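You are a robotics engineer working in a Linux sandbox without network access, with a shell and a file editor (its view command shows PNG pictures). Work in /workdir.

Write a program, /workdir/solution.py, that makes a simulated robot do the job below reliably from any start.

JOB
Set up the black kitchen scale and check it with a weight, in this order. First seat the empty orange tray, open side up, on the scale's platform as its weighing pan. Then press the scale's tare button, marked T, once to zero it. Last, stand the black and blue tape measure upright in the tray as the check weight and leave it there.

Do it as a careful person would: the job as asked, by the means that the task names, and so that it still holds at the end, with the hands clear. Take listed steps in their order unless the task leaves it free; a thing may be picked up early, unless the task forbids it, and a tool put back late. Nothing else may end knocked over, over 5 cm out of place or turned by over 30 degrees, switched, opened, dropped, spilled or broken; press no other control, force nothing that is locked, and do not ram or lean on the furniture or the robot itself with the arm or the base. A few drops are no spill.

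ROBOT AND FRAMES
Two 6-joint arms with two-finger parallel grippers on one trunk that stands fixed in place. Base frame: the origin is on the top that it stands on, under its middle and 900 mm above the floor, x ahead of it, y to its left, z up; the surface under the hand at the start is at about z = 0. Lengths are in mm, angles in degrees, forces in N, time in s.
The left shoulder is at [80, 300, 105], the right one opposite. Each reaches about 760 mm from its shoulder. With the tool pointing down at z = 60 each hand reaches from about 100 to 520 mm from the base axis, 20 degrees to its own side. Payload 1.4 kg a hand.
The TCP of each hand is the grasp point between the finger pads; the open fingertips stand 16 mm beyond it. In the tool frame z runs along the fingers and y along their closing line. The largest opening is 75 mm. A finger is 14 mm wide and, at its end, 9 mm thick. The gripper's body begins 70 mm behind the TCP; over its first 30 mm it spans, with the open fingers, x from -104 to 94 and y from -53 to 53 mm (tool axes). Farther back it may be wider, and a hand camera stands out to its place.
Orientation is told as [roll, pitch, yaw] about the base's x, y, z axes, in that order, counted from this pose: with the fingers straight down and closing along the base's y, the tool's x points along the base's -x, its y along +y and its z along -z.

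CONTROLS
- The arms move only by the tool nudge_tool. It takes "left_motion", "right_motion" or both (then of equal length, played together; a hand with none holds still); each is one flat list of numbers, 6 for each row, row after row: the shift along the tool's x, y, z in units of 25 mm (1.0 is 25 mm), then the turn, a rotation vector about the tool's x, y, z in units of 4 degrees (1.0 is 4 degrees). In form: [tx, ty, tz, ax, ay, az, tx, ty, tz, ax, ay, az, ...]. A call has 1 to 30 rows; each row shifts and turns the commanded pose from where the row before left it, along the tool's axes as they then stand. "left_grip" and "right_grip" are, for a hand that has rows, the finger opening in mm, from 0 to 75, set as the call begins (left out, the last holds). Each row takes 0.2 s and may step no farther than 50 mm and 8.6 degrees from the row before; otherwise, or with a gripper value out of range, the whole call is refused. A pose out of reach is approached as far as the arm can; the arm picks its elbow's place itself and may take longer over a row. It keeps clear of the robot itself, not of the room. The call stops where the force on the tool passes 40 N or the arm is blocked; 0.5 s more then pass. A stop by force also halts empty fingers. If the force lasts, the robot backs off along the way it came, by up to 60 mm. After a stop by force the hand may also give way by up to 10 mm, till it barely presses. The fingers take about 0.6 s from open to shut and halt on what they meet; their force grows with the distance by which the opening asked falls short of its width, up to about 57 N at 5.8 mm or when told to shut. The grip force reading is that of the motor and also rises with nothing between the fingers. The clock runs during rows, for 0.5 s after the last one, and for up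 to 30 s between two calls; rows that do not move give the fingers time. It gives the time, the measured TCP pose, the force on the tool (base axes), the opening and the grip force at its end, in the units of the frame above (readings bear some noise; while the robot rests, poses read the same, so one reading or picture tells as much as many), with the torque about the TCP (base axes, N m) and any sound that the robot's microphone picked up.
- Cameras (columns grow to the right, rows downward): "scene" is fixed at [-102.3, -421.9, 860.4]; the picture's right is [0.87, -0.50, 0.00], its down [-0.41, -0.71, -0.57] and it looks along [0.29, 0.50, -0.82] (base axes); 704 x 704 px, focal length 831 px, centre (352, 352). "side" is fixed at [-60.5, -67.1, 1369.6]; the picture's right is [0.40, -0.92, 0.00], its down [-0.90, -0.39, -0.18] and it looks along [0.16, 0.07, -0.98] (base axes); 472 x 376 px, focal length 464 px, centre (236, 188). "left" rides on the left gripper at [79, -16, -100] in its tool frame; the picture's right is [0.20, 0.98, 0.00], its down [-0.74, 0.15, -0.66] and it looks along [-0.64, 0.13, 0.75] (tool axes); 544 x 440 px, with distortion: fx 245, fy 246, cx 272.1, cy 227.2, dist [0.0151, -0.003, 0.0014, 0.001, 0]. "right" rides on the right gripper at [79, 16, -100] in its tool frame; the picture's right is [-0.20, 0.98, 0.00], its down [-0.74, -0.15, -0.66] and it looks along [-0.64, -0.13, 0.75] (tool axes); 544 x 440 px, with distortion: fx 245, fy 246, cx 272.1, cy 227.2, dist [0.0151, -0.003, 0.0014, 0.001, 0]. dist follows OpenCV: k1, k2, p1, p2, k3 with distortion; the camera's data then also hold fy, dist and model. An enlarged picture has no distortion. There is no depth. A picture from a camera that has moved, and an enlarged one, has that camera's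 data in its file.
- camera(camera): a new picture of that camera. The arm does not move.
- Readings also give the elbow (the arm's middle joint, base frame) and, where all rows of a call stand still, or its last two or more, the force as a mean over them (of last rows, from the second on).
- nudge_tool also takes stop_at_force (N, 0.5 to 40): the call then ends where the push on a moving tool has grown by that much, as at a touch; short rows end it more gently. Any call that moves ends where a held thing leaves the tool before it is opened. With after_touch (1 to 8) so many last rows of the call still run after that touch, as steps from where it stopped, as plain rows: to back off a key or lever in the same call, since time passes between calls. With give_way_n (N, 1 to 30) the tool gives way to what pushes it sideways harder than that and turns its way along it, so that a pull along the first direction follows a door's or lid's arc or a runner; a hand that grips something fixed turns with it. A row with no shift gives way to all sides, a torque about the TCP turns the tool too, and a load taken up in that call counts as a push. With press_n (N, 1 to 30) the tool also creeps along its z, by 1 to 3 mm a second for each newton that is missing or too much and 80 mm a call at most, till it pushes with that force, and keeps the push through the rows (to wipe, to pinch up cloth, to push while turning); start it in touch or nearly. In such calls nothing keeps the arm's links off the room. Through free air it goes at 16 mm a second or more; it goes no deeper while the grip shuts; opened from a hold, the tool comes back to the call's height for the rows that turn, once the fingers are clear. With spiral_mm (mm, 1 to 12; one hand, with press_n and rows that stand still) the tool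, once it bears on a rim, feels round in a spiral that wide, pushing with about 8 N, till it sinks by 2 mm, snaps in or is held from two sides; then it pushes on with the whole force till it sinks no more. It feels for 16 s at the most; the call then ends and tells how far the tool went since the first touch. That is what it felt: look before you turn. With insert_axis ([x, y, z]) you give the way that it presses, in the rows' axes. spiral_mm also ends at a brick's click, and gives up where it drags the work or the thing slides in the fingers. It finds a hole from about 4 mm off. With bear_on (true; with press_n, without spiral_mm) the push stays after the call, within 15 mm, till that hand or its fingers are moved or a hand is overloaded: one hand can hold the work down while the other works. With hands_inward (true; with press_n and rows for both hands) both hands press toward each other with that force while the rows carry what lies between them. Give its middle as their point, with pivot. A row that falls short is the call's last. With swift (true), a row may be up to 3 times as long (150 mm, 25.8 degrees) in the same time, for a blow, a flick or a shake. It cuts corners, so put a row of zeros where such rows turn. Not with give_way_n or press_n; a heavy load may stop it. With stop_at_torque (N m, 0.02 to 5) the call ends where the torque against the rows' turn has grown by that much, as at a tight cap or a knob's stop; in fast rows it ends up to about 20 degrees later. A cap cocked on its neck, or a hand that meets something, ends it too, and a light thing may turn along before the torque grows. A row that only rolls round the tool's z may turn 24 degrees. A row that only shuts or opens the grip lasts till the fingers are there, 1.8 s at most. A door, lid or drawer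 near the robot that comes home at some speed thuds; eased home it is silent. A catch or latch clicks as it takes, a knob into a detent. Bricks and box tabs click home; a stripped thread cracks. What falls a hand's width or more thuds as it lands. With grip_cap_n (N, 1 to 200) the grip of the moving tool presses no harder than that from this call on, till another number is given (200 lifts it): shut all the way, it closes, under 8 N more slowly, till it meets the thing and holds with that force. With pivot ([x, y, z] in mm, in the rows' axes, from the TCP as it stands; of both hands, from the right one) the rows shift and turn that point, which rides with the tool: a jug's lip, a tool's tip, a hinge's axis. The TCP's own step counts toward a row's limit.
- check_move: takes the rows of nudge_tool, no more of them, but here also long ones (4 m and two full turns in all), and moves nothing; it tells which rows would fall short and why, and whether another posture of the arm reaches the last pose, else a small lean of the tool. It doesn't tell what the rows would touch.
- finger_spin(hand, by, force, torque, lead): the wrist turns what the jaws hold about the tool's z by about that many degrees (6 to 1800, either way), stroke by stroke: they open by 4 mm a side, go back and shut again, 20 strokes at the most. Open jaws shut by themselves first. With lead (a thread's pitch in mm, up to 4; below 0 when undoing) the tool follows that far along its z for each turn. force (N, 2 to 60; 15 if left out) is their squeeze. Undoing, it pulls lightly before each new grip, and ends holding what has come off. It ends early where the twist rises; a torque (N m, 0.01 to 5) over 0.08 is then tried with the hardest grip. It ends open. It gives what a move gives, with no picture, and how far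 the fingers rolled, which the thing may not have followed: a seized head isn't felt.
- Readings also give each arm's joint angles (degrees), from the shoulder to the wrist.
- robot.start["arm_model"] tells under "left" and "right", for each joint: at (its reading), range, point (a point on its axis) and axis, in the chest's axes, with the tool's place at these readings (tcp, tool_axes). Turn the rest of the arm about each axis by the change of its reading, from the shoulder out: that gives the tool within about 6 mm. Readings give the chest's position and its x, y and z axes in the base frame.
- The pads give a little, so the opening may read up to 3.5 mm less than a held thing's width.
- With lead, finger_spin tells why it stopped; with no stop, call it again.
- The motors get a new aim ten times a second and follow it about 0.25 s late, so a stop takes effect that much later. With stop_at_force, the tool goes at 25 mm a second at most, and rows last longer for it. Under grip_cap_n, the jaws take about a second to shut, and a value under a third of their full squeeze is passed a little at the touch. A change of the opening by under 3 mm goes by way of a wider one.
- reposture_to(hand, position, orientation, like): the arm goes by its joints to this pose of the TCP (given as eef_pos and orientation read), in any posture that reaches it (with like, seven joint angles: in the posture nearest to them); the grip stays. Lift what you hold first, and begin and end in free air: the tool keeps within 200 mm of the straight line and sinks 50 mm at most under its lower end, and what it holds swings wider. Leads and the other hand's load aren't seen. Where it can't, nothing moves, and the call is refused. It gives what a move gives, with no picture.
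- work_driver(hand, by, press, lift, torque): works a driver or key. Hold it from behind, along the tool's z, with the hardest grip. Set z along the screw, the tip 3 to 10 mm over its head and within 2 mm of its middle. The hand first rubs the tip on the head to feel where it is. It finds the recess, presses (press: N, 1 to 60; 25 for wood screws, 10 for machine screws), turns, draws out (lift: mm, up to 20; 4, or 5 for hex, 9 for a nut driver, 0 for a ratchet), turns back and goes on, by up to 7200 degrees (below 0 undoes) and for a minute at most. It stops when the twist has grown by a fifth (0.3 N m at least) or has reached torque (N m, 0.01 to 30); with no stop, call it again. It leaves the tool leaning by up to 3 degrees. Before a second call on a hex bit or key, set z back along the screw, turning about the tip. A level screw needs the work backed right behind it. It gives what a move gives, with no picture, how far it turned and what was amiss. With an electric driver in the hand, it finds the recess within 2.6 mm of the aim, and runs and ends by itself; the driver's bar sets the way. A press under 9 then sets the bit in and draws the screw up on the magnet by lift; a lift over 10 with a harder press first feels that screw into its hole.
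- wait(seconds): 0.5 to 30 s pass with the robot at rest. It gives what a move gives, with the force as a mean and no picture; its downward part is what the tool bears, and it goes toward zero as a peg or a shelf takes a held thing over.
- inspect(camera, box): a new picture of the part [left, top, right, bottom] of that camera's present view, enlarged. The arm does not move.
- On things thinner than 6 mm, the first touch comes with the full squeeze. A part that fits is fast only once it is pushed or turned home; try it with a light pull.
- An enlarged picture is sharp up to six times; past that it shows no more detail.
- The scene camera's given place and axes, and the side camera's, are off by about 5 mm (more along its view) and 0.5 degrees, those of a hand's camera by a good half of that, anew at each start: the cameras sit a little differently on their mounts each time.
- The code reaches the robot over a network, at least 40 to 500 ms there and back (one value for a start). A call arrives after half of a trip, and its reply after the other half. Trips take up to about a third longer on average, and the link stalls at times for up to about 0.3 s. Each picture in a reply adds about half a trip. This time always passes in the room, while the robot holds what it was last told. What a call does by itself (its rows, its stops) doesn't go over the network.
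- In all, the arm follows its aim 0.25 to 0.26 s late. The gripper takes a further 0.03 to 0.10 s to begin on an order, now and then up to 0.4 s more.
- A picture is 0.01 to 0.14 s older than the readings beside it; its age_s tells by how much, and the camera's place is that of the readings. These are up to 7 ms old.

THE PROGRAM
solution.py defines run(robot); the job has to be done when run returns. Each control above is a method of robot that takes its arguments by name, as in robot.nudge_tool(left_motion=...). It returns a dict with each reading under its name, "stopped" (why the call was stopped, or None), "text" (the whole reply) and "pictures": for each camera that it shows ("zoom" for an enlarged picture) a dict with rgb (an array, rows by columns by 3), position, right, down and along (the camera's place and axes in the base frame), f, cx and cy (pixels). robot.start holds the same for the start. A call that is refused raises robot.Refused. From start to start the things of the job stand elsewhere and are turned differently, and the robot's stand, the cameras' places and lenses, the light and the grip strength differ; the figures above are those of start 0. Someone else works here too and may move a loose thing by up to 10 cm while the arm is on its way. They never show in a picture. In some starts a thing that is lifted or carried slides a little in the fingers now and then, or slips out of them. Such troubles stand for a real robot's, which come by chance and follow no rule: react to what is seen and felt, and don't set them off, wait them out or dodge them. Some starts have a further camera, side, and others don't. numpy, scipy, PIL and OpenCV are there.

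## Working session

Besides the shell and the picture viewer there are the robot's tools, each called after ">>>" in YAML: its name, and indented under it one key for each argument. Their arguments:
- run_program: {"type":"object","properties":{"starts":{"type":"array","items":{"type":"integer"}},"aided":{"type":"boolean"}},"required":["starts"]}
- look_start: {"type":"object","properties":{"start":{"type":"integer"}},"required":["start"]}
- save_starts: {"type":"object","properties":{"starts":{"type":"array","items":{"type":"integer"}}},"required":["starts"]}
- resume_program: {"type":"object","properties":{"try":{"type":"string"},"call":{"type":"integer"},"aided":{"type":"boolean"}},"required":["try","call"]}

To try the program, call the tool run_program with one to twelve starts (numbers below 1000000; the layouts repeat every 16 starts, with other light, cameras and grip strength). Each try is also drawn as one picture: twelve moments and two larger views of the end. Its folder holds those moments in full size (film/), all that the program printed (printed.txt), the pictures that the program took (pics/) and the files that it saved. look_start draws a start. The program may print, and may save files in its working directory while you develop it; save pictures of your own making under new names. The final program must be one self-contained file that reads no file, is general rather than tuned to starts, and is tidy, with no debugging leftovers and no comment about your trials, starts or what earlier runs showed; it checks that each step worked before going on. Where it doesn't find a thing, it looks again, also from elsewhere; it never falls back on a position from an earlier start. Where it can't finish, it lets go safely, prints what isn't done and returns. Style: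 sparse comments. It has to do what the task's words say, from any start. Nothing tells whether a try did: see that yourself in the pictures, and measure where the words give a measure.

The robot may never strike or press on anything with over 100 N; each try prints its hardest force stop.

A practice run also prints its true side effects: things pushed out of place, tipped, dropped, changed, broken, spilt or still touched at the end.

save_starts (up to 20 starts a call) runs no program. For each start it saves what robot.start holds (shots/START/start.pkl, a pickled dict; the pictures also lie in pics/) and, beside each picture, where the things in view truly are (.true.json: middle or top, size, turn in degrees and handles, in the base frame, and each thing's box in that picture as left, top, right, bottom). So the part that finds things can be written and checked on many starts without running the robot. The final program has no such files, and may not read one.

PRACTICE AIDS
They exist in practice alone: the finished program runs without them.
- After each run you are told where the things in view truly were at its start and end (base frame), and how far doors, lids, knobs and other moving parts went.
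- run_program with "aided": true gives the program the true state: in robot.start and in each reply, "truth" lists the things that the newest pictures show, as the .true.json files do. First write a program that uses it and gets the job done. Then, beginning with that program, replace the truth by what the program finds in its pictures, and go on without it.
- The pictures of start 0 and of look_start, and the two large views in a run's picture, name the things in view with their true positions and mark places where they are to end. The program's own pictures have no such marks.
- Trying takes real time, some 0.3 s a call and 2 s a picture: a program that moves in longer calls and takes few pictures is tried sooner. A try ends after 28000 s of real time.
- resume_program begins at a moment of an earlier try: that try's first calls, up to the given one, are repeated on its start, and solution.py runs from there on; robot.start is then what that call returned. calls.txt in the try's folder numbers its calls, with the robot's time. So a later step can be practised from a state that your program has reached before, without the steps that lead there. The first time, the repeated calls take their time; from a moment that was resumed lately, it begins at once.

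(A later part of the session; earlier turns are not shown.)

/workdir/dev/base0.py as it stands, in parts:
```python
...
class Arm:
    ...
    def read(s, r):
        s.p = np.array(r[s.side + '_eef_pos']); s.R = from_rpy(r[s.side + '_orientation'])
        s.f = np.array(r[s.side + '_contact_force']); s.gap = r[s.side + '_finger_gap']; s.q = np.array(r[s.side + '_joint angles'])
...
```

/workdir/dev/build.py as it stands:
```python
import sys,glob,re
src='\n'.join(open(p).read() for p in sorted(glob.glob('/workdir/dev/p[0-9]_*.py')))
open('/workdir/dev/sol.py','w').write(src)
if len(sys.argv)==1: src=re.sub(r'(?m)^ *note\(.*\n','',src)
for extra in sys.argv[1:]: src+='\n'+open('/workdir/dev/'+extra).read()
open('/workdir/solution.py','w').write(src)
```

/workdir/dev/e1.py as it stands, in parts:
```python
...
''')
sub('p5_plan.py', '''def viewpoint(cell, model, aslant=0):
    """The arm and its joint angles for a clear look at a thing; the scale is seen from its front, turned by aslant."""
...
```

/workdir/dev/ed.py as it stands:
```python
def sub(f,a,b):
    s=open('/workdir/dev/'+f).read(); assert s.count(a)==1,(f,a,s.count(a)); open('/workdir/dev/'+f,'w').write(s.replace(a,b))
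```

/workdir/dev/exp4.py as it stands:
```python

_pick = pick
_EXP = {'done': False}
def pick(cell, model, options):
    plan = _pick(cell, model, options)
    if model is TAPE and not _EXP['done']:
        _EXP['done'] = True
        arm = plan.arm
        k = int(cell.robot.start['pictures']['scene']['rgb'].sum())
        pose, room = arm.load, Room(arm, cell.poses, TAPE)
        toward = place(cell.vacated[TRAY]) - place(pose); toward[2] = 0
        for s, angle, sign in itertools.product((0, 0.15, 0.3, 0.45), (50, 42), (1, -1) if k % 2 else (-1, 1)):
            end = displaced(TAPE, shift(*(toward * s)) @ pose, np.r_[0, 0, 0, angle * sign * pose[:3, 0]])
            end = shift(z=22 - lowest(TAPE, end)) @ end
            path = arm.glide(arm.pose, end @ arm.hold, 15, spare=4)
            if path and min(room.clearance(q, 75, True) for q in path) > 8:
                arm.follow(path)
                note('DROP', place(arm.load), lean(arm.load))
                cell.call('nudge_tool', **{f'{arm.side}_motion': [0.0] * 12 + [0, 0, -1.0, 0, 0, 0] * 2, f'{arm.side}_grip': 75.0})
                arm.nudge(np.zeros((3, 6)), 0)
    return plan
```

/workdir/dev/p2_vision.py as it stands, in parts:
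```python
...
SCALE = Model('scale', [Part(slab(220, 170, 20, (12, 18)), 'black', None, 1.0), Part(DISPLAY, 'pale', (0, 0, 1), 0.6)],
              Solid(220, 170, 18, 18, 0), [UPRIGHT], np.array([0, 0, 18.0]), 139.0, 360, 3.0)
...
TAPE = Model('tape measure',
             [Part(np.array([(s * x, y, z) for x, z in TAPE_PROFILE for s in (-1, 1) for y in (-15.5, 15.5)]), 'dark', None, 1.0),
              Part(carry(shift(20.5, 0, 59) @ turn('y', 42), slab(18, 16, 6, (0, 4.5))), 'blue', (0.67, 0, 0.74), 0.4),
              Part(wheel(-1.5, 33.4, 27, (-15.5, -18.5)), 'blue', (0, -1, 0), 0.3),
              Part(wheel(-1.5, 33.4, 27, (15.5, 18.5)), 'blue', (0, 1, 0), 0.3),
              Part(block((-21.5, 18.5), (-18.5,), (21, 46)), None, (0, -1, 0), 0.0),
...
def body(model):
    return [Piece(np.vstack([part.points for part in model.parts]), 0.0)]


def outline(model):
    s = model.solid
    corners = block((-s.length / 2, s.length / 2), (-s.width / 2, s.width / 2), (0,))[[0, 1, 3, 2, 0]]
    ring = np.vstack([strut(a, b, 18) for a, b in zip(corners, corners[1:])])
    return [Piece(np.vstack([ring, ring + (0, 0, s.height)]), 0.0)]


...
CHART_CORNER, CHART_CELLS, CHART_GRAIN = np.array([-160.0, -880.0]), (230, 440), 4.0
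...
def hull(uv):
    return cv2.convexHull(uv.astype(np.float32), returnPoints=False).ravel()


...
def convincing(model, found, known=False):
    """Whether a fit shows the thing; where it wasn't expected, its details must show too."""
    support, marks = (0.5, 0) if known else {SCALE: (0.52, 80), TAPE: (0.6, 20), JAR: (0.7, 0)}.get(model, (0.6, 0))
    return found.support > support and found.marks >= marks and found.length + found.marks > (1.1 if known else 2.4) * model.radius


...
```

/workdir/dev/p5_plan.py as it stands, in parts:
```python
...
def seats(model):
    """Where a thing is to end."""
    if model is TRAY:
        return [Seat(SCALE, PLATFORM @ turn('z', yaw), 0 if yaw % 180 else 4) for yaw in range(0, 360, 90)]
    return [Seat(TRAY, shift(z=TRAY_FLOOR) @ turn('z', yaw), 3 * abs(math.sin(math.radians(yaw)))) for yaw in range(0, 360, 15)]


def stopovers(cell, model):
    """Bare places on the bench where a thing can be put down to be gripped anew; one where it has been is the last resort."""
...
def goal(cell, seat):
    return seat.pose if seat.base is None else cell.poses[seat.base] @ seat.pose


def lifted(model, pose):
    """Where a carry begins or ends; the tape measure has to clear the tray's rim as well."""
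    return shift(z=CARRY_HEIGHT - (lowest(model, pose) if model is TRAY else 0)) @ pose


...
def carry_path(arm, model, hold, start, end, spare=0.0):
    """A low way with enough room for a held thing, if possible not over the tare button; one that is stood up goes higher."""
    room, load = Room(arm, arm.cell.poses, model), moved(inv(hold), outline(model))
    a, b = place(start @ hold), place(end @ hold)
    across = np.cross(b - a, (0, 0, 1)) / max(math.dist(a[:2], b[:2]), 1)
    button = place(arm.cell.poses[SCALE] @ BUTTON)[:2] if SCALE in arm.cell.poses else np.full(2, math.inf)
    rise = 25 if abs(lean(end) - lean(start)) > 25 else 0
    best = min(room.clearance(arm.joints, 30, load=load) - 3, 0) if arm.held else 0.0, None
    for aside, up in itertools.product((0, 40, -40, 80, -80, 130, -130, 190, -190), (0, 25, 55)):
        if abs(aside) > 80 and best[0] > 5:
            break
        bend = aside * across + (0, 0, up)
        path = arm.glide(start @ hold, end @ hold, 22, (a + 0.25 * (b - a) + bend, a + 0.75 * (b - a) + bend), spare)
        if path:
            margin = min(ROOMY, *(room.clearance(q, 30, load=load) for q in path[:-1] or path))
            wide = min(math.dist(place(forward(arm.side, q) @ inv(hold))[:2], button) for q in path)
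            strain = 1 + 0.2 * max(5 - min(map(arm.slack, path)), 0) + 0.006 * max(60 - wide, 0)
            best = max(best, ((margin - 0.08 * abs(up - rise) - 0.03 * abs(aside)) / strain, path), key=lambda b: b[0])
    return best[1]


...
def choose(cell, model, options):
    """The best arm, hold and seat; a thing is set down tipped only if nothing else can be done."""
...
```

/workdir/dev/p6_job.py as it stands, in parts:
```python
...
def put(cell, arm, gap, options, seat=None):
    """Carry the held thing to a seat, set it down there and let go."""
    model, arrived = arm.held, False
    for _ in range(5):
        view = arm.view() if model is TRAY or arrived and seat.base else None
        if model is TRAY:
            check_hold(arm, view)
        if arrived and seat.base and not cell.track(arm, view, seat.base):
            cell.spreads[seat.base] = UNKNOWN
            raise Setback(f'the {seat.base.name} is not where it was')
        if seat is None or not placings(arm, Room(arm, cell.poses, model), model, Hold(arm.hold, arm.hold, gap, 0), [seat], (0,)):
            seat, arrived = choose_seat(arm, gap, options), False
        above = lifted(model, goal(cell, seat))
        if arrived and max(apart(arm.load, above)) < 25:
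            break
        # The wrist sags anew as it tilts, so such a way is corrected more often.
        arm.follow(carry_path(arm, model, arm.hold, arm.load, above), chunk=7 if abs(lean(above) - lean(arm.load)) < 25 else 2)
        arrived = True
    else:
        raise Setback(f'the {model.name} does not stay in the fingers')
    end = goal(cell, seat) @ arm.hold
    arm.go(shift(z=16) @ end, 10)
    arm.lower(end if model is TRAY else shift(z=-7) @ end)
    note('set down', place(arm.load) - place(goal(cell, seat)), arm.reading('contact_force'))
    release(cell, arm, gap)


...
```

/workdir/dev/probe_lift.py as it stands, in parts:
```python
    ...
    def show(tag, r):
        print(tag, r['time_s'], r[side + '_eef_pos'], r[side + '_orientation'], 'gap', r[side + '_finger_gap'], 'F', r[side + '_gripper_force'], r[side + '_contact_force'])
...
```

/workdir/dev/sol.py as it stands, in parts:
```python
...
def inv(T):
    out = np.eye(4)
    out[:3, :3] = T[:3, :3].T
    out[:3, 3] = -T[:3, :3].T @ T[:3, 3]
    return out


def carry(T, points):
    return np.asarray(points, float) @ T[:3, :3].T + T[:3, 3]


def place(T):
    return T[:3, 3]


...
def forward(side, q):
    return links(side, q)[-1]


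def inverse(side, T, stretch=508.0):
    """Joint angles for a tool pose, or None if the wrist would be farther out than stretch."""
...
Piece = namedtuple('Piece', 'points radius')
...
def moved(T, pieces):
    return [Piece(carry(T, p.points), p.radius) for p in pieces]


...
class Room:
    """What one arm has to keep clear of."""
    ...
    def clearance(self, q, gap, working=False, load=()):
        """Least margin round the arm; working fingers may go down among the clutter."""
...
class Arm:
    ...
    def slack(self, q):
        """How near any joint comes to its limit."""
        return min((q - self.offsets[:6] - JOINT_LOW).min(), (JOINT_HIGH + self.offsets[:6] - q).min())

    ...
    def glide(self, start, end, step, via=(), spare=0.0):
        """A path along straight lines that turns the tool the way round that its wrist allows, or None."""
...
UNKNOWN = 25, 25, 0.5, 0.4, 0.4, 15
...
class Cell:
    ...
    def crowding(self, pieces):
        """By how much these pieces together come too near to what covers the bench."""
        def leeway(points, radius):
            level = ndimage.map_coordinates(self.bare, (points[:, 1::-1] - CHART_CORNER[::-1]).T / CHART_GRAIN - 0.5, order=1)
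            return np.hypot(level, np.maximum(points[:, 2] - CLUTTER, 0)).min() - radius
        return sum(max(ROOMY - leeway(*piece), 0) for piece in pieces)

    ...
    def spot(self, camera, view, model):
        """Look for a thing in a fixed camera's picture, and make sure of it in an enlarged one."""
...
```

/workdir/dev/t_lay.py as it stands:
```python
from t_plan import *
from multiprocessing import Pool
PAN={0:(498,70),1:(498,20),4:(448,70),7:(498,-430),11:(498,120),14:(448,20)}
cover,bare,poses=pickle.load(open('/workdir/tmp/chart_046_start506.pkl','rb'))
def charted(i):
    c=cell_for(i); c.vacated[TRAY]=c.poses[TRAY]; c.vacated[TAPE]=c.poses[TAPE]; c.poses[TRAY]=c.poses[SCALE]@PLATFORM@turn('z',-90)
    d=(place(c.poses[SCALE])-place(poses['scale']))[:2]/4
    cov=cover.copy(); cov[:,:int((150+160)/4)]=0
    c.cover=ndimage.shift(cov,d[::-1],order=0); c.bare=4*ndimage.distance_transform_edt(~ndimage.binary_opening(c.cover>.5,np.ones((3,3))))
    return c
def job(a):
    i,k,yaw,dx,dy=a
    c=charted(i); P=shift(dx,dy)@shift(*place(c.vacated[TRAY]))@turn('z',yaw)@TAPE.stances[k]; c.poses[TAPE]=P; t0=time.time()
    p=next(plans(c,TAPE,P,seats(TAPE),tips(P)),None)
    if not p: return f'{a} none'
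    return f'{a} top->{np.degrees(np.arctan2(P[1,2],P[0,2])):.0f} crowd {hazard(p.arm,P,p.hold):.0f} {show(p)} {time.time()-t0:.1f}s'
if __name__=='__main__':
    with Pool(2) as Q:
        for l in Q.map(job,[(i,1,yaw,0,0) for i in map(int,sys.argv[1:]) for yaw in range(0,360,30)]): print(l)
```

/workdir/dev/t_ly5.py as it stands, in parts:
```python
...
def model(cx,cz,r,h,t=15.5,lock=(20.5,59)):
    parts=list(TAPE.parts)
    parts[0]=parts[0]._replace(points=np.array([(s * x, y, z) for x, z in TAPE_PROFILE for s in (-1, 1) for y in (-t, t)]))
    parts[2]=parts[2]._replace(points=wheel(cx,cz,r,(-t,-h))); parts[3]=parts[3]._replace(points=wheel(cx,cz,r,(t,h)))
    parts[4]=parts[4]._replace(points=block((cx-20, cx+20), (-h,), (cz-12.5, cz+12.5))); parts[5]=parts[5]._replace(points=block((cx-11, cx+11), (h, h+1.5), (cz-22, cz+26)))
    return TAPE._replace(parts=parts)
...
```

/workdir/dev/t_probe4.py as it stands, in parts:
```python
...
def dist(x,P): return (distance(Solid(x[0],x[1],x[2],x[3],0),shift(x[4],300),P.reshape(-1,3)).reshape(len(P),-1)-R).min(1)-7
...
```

View /workdir/tmp/a.png

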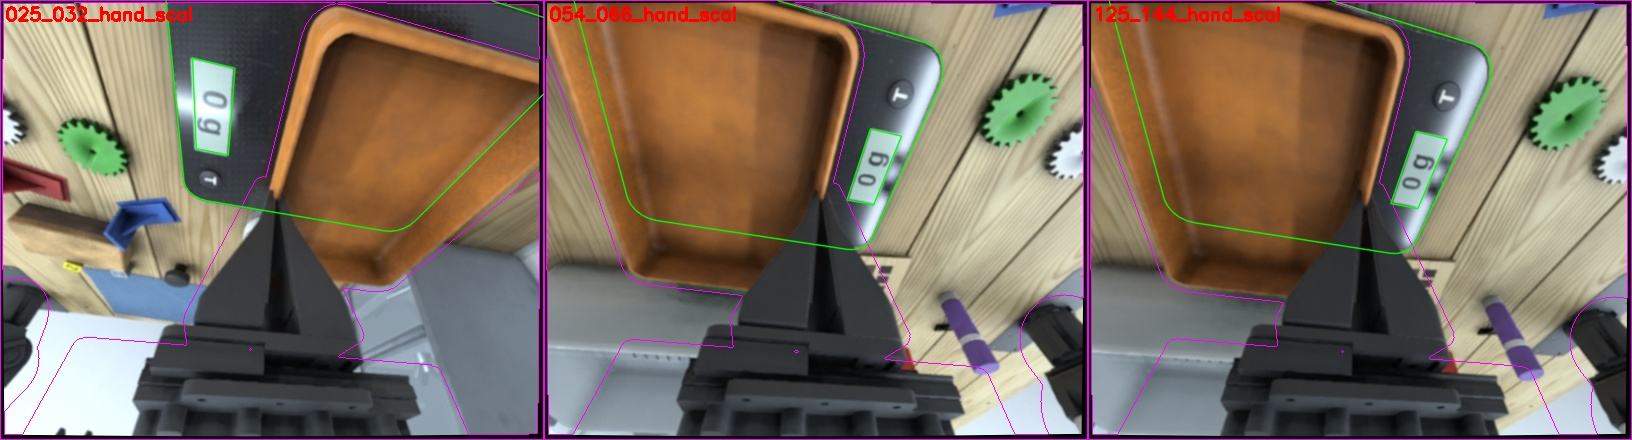

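```bash
cd /workdir/dev; cat > e.py <<'E'
from ed import sub
f='p2_vision.py'
sub(f,"""    return found.support > support and""","""    if known and model is SCALE and found.marks > 60:
        # Glare may hide much of the scale's outline; its display then vouches for it.
        support = 0.3
    return found.support > support and""")
f='p6_job.py'
sub(f,"""            cell.spreads[seat.base] = UNKNOWN
""","""            cell.spreads[seat.base] = UNKNOWN
            cell.failed_grips.append((arm, arm.origin @ arm.hold))
""")
f='p5_plan.py'
sub(f,"""    \"\"\"A low way with enough room for a held thing, if possible not over the tare button; one that is stood up goes higher.\"\"\"""",
"""    \"\"\"A low way with enough room for a held thing, if possible over neither the tare button nor small things.\"\"\"""")
sub(f,"""        if abs(aside) > 80 and best[0] > 5:""","""        if abs(aside) > 80 and best[0] > 12:""")
sub(f,"""            wide = min(math.dist(place(forward(arm.side, q) @ inv(hold))[:2], button) for q in path)
            strain = 1 + 0.2 * max(5 - min(map(arm.slack, path)), 0) + 0.006 * max(60 - wide, 0)
""","""            trail = np.array([carry(forward(arm.side, q) @ inv(hold), model.middle) * (1, 1, 0) for q in path])
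            wide = min(math.dist(spot[:2], button) for spot in trail)
            beneath = arm.cell.crowding(Piece(spot[None], 28.0) for spot in trail) if model is TAPE else 0
            strain = 1 + 0.2 * max(5 - min(map(arm.slack, path)), 0) + 0.006 * max(60 - wide, 0) + 0.004 * beneath
""")
E
python3 e.py; python3 build.py; cat > t_route.py <<'E'
from t_lay import *
def job(i):
    c=charted(i); del c.vacated[TAPE]; t0=time.time()
    p=choose(c,TAPE,seats(TAPE)+stopovers(c,TAPE)); t1=time.time()
    start,end=lifted(TAPE,c.poses[TAPE]),lifted(TAPE,goal(c,p.seat))
    path=carry_path(p.arm,TAPE,p.hold.pose,start,end)
    room=Room(p.arm,c.poses,TAPE); load=moved(inv(p.hold.pose),outline(TAPE))
    im=np.full(c.bare.shape+(3,),255,np.uint8); im[c.bare==0]=(0,0,255); im=cv2.resize(im,None,fx=2,fy=2,interpolation=cv2.INTER_NEAREST)
    for m,P in c.poses.items():
        uv=(carry(P,body(m)[0].points)[:,:2]-CHART_CORNER)/2; cv2.polylines(im,[uv[hull(uv)].astype(np.int32)],True,(0,160,0))
    tr=[forward(p.arm.side,q)@inv(p.hold.pose) for q in path]
    for T in tr: cv2.circle(im,tuple(((place(T)[:2]-CHART_CORNER)/2).astype(int).tolist()),3,(255,0,0),-1)
    y=int((place(c.poses[SCALE])[1]+880)/2)
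    im=np.ascontiguousarray(im[y-160:y+140,60:400].transpose(1,0,2)[::-1,::-1]); cv2.putText(im,f'{i} {p.arm.side}',(5,15),0,.5,(0,0,0))
    return im,f'{i} {show(p)} n {len(path)} margin {min(room.clearance(q,30,load=load) for q in path):.0f} slack {min(map(p.arm.slack,path)):.0f} top {max(place(T)[2] for T in tr):.0f} {t1-t0:.0f}s {time.time()-t1:.0f}s'
if __name__=='__main__':
    with Pool(2) as Q: out=Q.map(job,range(16),1)
    for _,l in out: print(l)
    ims=[o[0] for o in out]+[out[0][0]*0]*2
    cv2.imwrite('/workdir/tmp/a.png',np.vstack([np.hstack(ims[i:i+6]) for i in range(0,18,6)]))
E
time OMP_NUM_THREADS=1 OPENBLAS_NUM_THREADS=1 timeout 570 python3 t_route.py
```

```text
0 left 35 25 hold [ 0.  0. 42.] yaw 180 tilt 25 seat [0. 0. 3.] -105 0 n 28 margin 29 slack 25 top 81 6s 2s
1 right 31 25 hold [ 0.  0. 42.] yaw 180 tilt 35 seat [0. 0. 3.] -75 0 n 24 margin 29 slack 29 top 81 6s 2s
2 right 25 25 hold [ 0.  0. 52.] yaw 0 tilt 35 seat [0. 0. 3.] 120 0 n 23 margin 28 slack 26 top 81 8s 1s
3 left 35 25 hold [ 0.  0. 42.] yaw 0 tilt 25 seat [0. 0. 3.] 75 0 n 26 margin 29 slack 18 top 81 8s 2s
4 left 24 23 hold [-8.  0. 44.] yaw 0 tilt 20 seat [0. 0. 3.] 105 0 n 22 margin 17 slack 10 top 81 6s 2s
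5 left 17 11 hold [ 0.  0. 42.] yaw 0 tilt 25 seat [0. 0. 3.] 75 0 n 23 margin 9 slack 14 top 130 7s 2s
6 left 29 21 hold [ 0.  0. 42.] yaw 0 tilt 25 seat [0. 0. 3.] 75 0 n 30 margin 22 slack 12 top 81 6s 2s
7 right 36 25 hold [ 0.  0. 42.] yaw 0 tilt 15 seat [0. 0. 3.] 105 0 n 38 margin 29 slack 10 top 81 5s 2s
8 left 27 20 hold [ 0.  0. 42.] yaw 0 tilt 35 seat [0. 0. 3.] 75 0 n 27 margin 29 slack 21 top 81 9s 3s
9 right 10 25 hold [ 0.  0. 42.] yaw 0 tilt -5 seat [240.  59.   0.] -30 0 n 6 margin 28 slack 11 top 60 12s 1s
10 left 35 25 hold [ 0.  0. 42.] yaw 180 tilt 25 seat [0. 0. 3.] -105 0 n 27 margin 29 slack 24 top 81 7s 2s
11 left 10 16 hold [ 0.   9.  32.7] yaw -90 tilt 35 seat [0. 0. 3.] 180 0 n 32 margin 29 slack 15 top 81 9s 2s
12 left 31 22 hold [ 0.  0. 42.] yaw 0 tilt 30 seat [0. 0. 3.] 105 0 n 23 margin 29 slack 20 top 81 7s 2s
13 left 32 23 hold [ 0.  0. 42.] yaw 0 tilt 25 seat [0. 0. 3.] 75 0 n 22 margin 28 slack 11 top 81 9s 2s
14 right 15 17 hold [ 0.  0. 52.] yaw 0 tilt 35 seat [0. 0. 3.] 135 0 n 24 margin 21 slack 35 top 130 8s 4s
15 left 25 18 hold [ 0.  0. 42.] yaw 0 tilt 30 seat [0. 0. 3.] 75 0 n 31 margin 23 slack 12 top 100 10s 3s
real	1m24.430s
user	2m38.534s
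sys	0m0.694s
```

View /workdir/tmp/a.png

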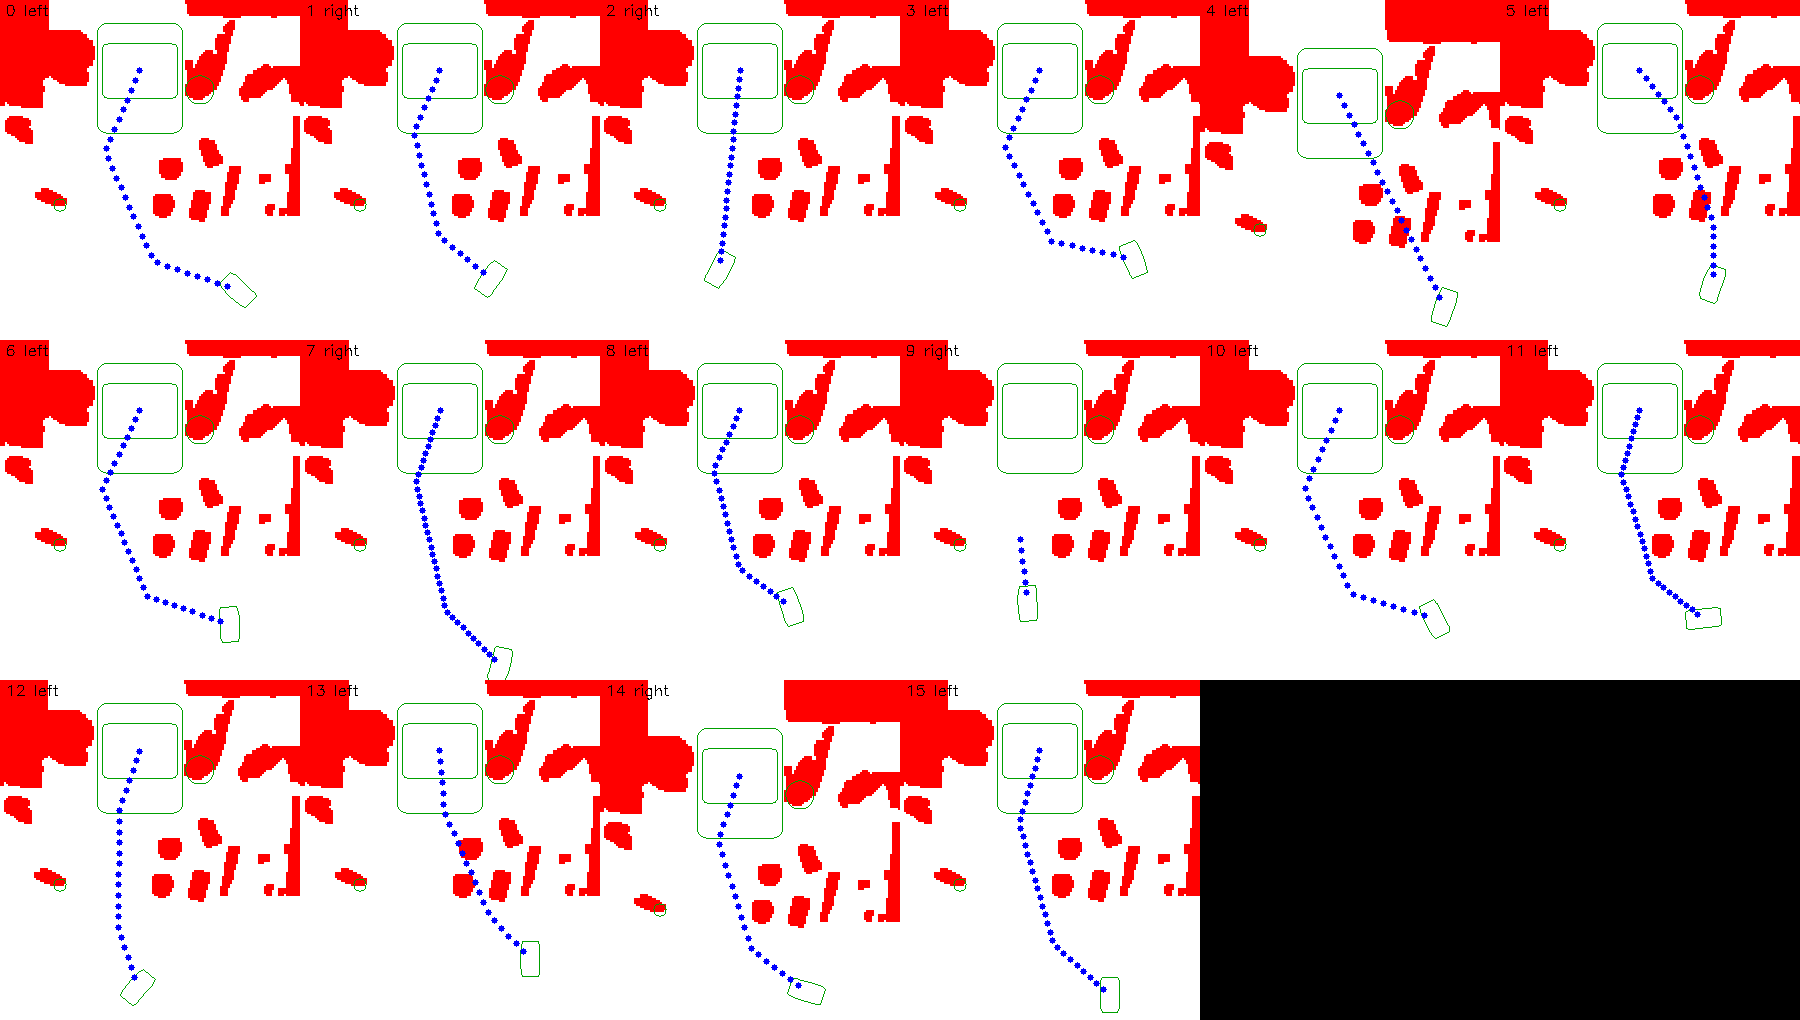

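```bash
cd /workdir/dev; cp p5_plan.py /workdir/tmp/p5_before_shape.py; cat > e.py <<'E'
from ed import sub
f='p5_plan.py'
sub(f,"""    for aside, up in itertools.product((0, 40, -40, 80, -80, 130, -130, 190, -190), (0, 25, 55)):
        if abs(aside) > 80 and best[0] > 12:
            break
        bend = aside * across + (0, 0, up)
        path = arm.glide(start @ hold, end @ hold, 22, (a + 0.25 * (b - a) + bend, a + 0.75 * (b - a) + bend), spare)
""","""    bends = [(aside, 0.25) for aside in (0, 40, -40, 80, -80)] + [*itertools.product((105, -105, 130, -130, 190, -190), (0.25, 0.42))]
    for (aside, inset), up in itertools.product(bends, (0, 25, 55)):
        if abs(aside) > 80 and best[0] > 14:
            break
        via = [a + s * (b - a) + aside * across + (0, 0, up) for s in (inset, 1 - inset)]
        path = arm.glide(start @ hold, end @ hold, 22, via, spare)
""")
E
python3 e.py; python3 build.py; time OMP_NUM_THREADS=1 OPENBLAS_NUM_THREADS=1 timeout 570 python3 t_route.py | cut -d']' -f3-
```

```text
 -105 0 n 28 margin 29 slack 25 top 81 6s 2s
 -75 0 n 24 margin 29 slack 29 top 81 5s 2s
 120 0 n 23 margin 28 slack 26 top 81 6s 1s
 75 0 n 26 margin 29 slack 18 top 81 6s 2s
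 105 0 n 22 margin 17 slack 10 top 81 6s 3s
 75 0 n 23 margin 9 slack 14 top 130 8s 3s
 75 0 n 30 margin 29 slack 11 top 81 7s 2s
 105 0 n 38 margin 29 slack 10 top 81 5s 2s
 75 0 n 27 margin 29 slack 21 top 81 6s 2s
 -30 0 n 6 margin 28 slack 11 top 60 7s 1s
 -105 0 n 27 margin 29 slack 24 top 81 6s 2s
 180 0 n 32 margin 26 slack 15 top 81 9s 4s
 105 0 n 23 margin 29 slack 20 top 81 8s 2s
 75 0 n 22 margin 28 slack 11 top 81 11s 4s
 135 0 n 24 margin 22 slack 36 top 126 12s 5s
 75 0 n 31 margin 26 slack 13 top 81 7s 2s
real	1m24.301s
user	2m39.326s
sys	0m0.549s
```

View /workdir/tmp/a.png

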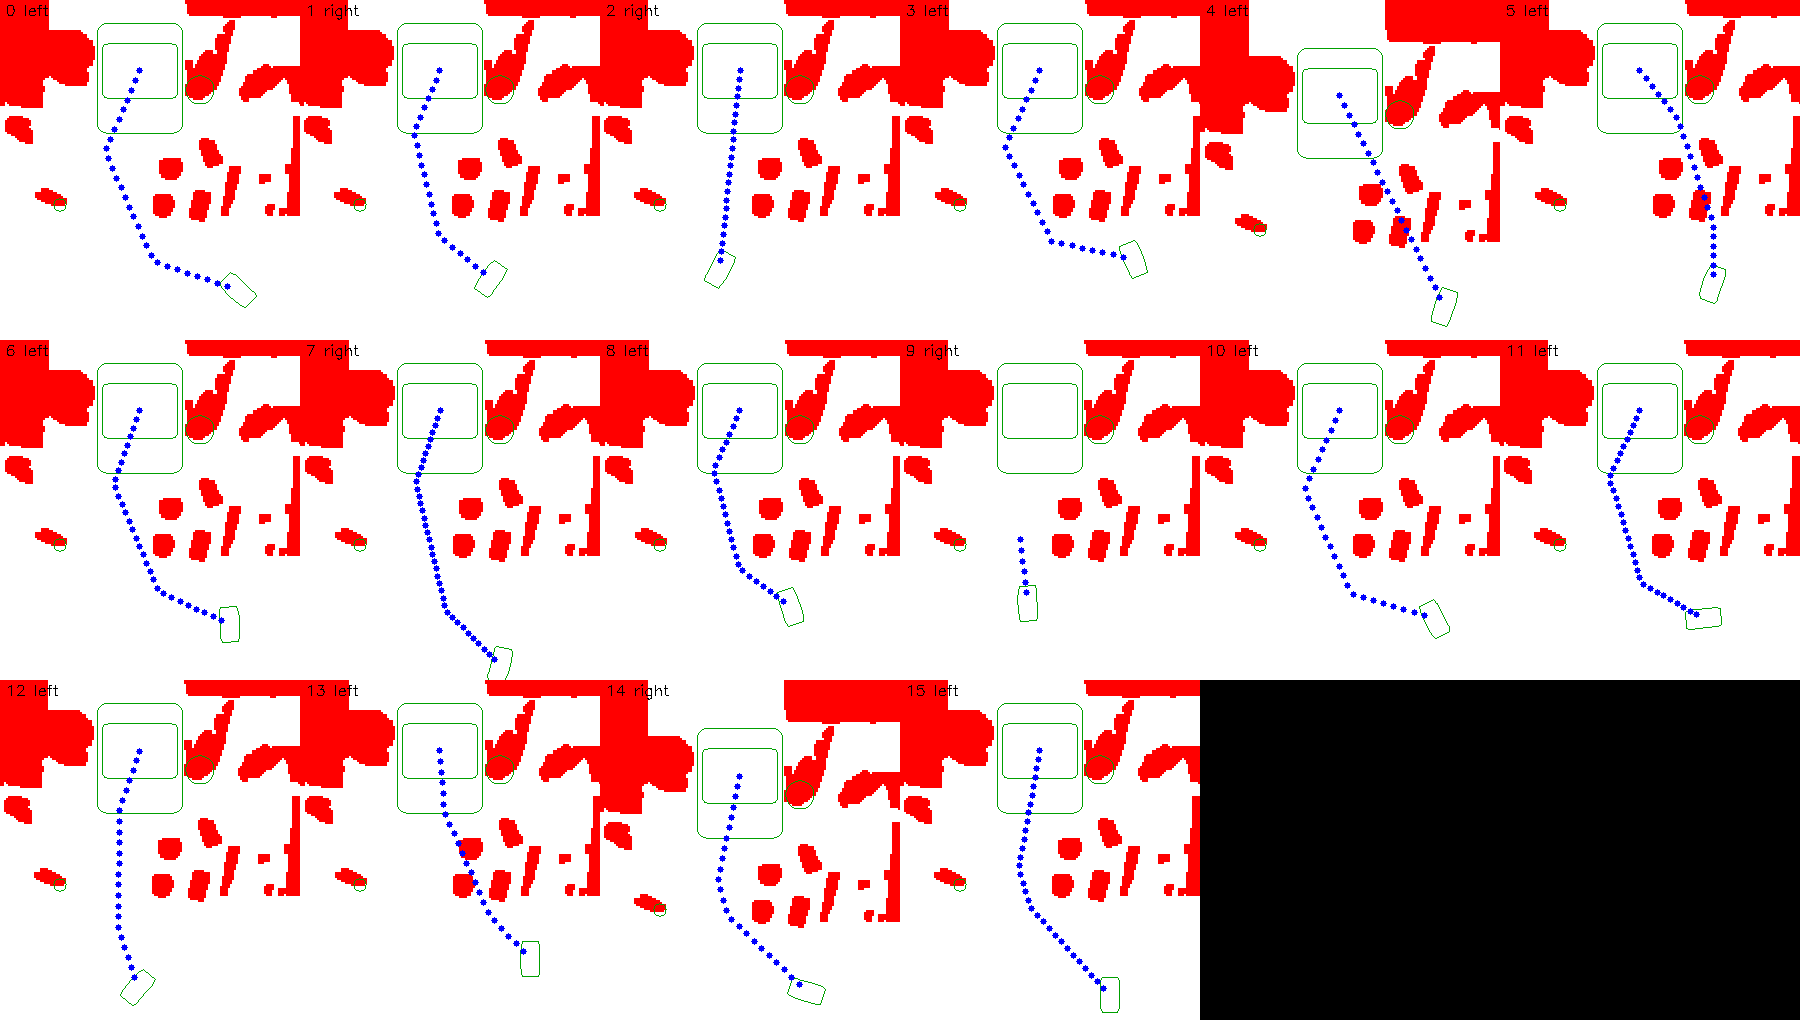

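```bash
cd /workdir/dev; cp /workdir/tmp/p5_before_shape.py p5_plan.py; python3 - <<'E'
from ed import sub
sub('p5_plan.py',"(0, 40, -40, 80, -80, 130, -130, 190, -190)","(0, 40, -40, 80, -80, 105, -105, 130, -130, 190, -190)")
sub('p5_plan.py',"best[0] > 12","best[0] > 14")
E
python3 build.py; cat > t_route2.py <<'E'
from t_lay import *
for i in (13,5,4):
    c=charted(i); del c.vacated[TAPE]
    p=choose(c,TAPE,seats(TAPE)+stopovers(c,TAPE)); arm,hold=p.arm,p.hold.pose
    start,end=lifted(TAPE,c.poses[TAPE]),lifted(TAPE,goal(c,p.seat))
    room=Room(p.arm,c.poses,TAPE); load=moved(inv(hold),outline(TAPE))
    a,b=place(start@hold),place(end@hold); across=np.cross(b-a,(0,0,1))/math.dist(a[:2],b[:2])
    print(i,show(p),inverse(arm.side,start@hold),inverse(arm.side,end@hold))
    for aside in (0,-40,-80,-105,-130):
        path=arm.glide(start@hold,end@hold,22,[a+s*(b-a)+aside*across for s in (.25,.75)],-50)
        if path: print('  ',aside,'margin',np.array([room.clearance(q,30,load=load) for q in path[:14]]).round(),'slack',np.array([arm.slack(q) for q in path[:14]]).round(), min(path,key=arm.slack).round())
E
python3 t_route2.py
```

```text
13 left 32 23 hold [ 0.  0. 42.] yaw 0 tilt 25 seat [0. 0. 3.] 75 0 [-91.3  32.1  67.9  80.6  25.   91.4] [-28.5  39.4  52.8  63.4   5.7  12.3]
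   0 margin [29. 30. 31. 32. 33. 34. 35. 36. 37. 38. 39. 40. 41. 42.] slack [10. 13. 16. 18. 20. 22. 24. 26. 27. 29. 30. 31. 31. 32.] [-89.  29.  72.  78.  25.  88.]
   -40 margin [29. 30. 31. 30. 28. 34. 35. 36. 37. 38. 39. 39. 40. 41.] slack [11. 14. 16. 19. 21. 23. 25. 27. 29. 30. 32. 33. 34. 34.] [-89.  28.  74.  77.  25.  88.]
   -80 margin [29. 30. 22.  8.  2.  4. 20. 35. 36. 37. 38. 39. 40. 41.] slack [11. 14. 17. 19. 21. 23. 25. 27. 29. 31. 32. 34. 35. 36.] [-90.  27.  76.  77.  25.  89.]
   -105 margin [29. 29. 19.  2. -6. -6.  1. 20. 35. 36. 37. 38. 39. 40.] slack [11. 14. 16. 18. 20. 22. 23. 25. 27. 29. 31. 32. 34. 35.] [-90.  27.  76.  77.  25.  89.]
   -130 margin [ 29.  29.  17.   0. -14. -18.  -4.   8.  28.  35.  36.  37.  38.  39.] slack [11. 13. 16. 18. 19. 20. 21. 22. 24. 26. 28. 30. 32. 33.] [-90.  27.  76.  77.  25.  90.]
5 left 17 11 hold [ 0.  0. 42.] yaw 0 tilt 25 seat [0. 0. 3.] 75 0 [-92.6  19.   87.   67.   24.   73.1] [-28.5  39.4  52.8  63.4   5.7  12.3]
   0 margin [ 3.  0.  3. 14. 30. 34. 35. 36. 37. 38. 39. 40. 41. 42.] slack [23. 25. 26. 28. 29. 30. 31. 32. 33. 34. 34. 35. 35. 35.] [-89.  17.  90.  65.  24.  70.]
   -40 margin [  0.  -9. -11.  -0.   9.  29.  35.  36.  37.  38.  39.  39.  40.  41.] slack [23. 25. 26. 28. 29. 31. 32. 33. 34. 35. 36. 36. 37. 37.] [-90.  16.  91.  65.  24.  70.]
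   -80 margin [ -0. -18. -25. -11.   4.  23.  34.  35.  36.  37.  38.  39.  40.  41.] slack [23. 25. 26. 27. 28. 29. 31. 32. 34. 35. 36. 37. 38. 38.] [-91.  15.  92.  65.  24.  71.]
   -105 margin [ -1. -20. -29. -14.   1.  19.  33.  34.  35.  36.  37.  38.  39.  40.] slack [23. 24. 26. 27. 27. 28. 29. 30. 31. 33. 34. 36. 37. 38.] [-91.  15.  93.  65.  24.  72.]
   -130 margin [ -2. -22. -30. -12.   3.  23.  33.  33.  34.  35.  36.  37.  38.  40.] slack [23. 24. 25. 26. 27. 27. 27. 27. 29. 31. 32. 34. 36. 37.] [-91.  14.  93.  65.  24.  72.]
4 left 24 23 hold [-8.  0. 44.] yaw 0 tilt 20 seat [0. 0. 3.] 105 0 [-97.4  37.5  58.4  80.3  19.6  78.8] [-32.9  34.4  58.9  72.9  14.7  46.1]
   0 margin [17. 21. 30. 32. 33. 34. 35. 36. 37. 38. 38. 39. 40. 41.] slack [10. 12. 13. 14. 16. 17. 18. 18. 19. 20. 20. 20. 21. 21.] [-95.  34.  64.  78.  20.  78.]
   -40 margin [24. 30. 31. 21.  9.  4. 11. 23. 37. 38. 39. 39. 40. 41.] slack [11. 13. 15. 16. 18. 19. 19. 20. 21. 22. 22. 23. 23. 24.] [-96.  33.  66.  77.  20.  78.]
   -80 margin [ 29.  30.  20.  12.   0. -17. -26. -12.   2.  20.  38.  39.  39.  40.] slack [11. 13. 15. 16. 17. 18. 19. 20. 21. 22. 22. 23. 24. 25.] [-96.  32.  67.  77.  20.  79.]
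   -105 margin [ 29.  29.  13.   7.  -1. -18. -25. -22.  -6.   7.  27.  38.  39.  40.] slack [11. 13. 15. 16. 17. 18. 18. 19. 20. 21. 22. 22. 23. 24.] [-97.  32.  68.  77.  20.  79.]
   -130 margin [ 29.  27.  10.   1.  -7. -14. -19.  -4.  -1.   3.  16.  33.  38.  39.] slack [11. 13. 15. 16. 17. 17. 18. 17. 18. 19. 20. 21. 22. 23.] [-97.  32.  68.  77.  20.  80.]
```

```bash
cd /workdir/dev; sed -e 's/(50, 42), (1, -1)/(60, 50, 42), (1, -1)/' exp4.py > exp16.py; echo "                break" >> exp16.py; python3 - <<'E'
s=open('/workdir/dev/exp16.py').read().replace("                break\n","")
open('/workdir/dev/exp16.py','w').write(s)
E
python3 build.py hook.py exp16.py
```

```text
(no output)
```

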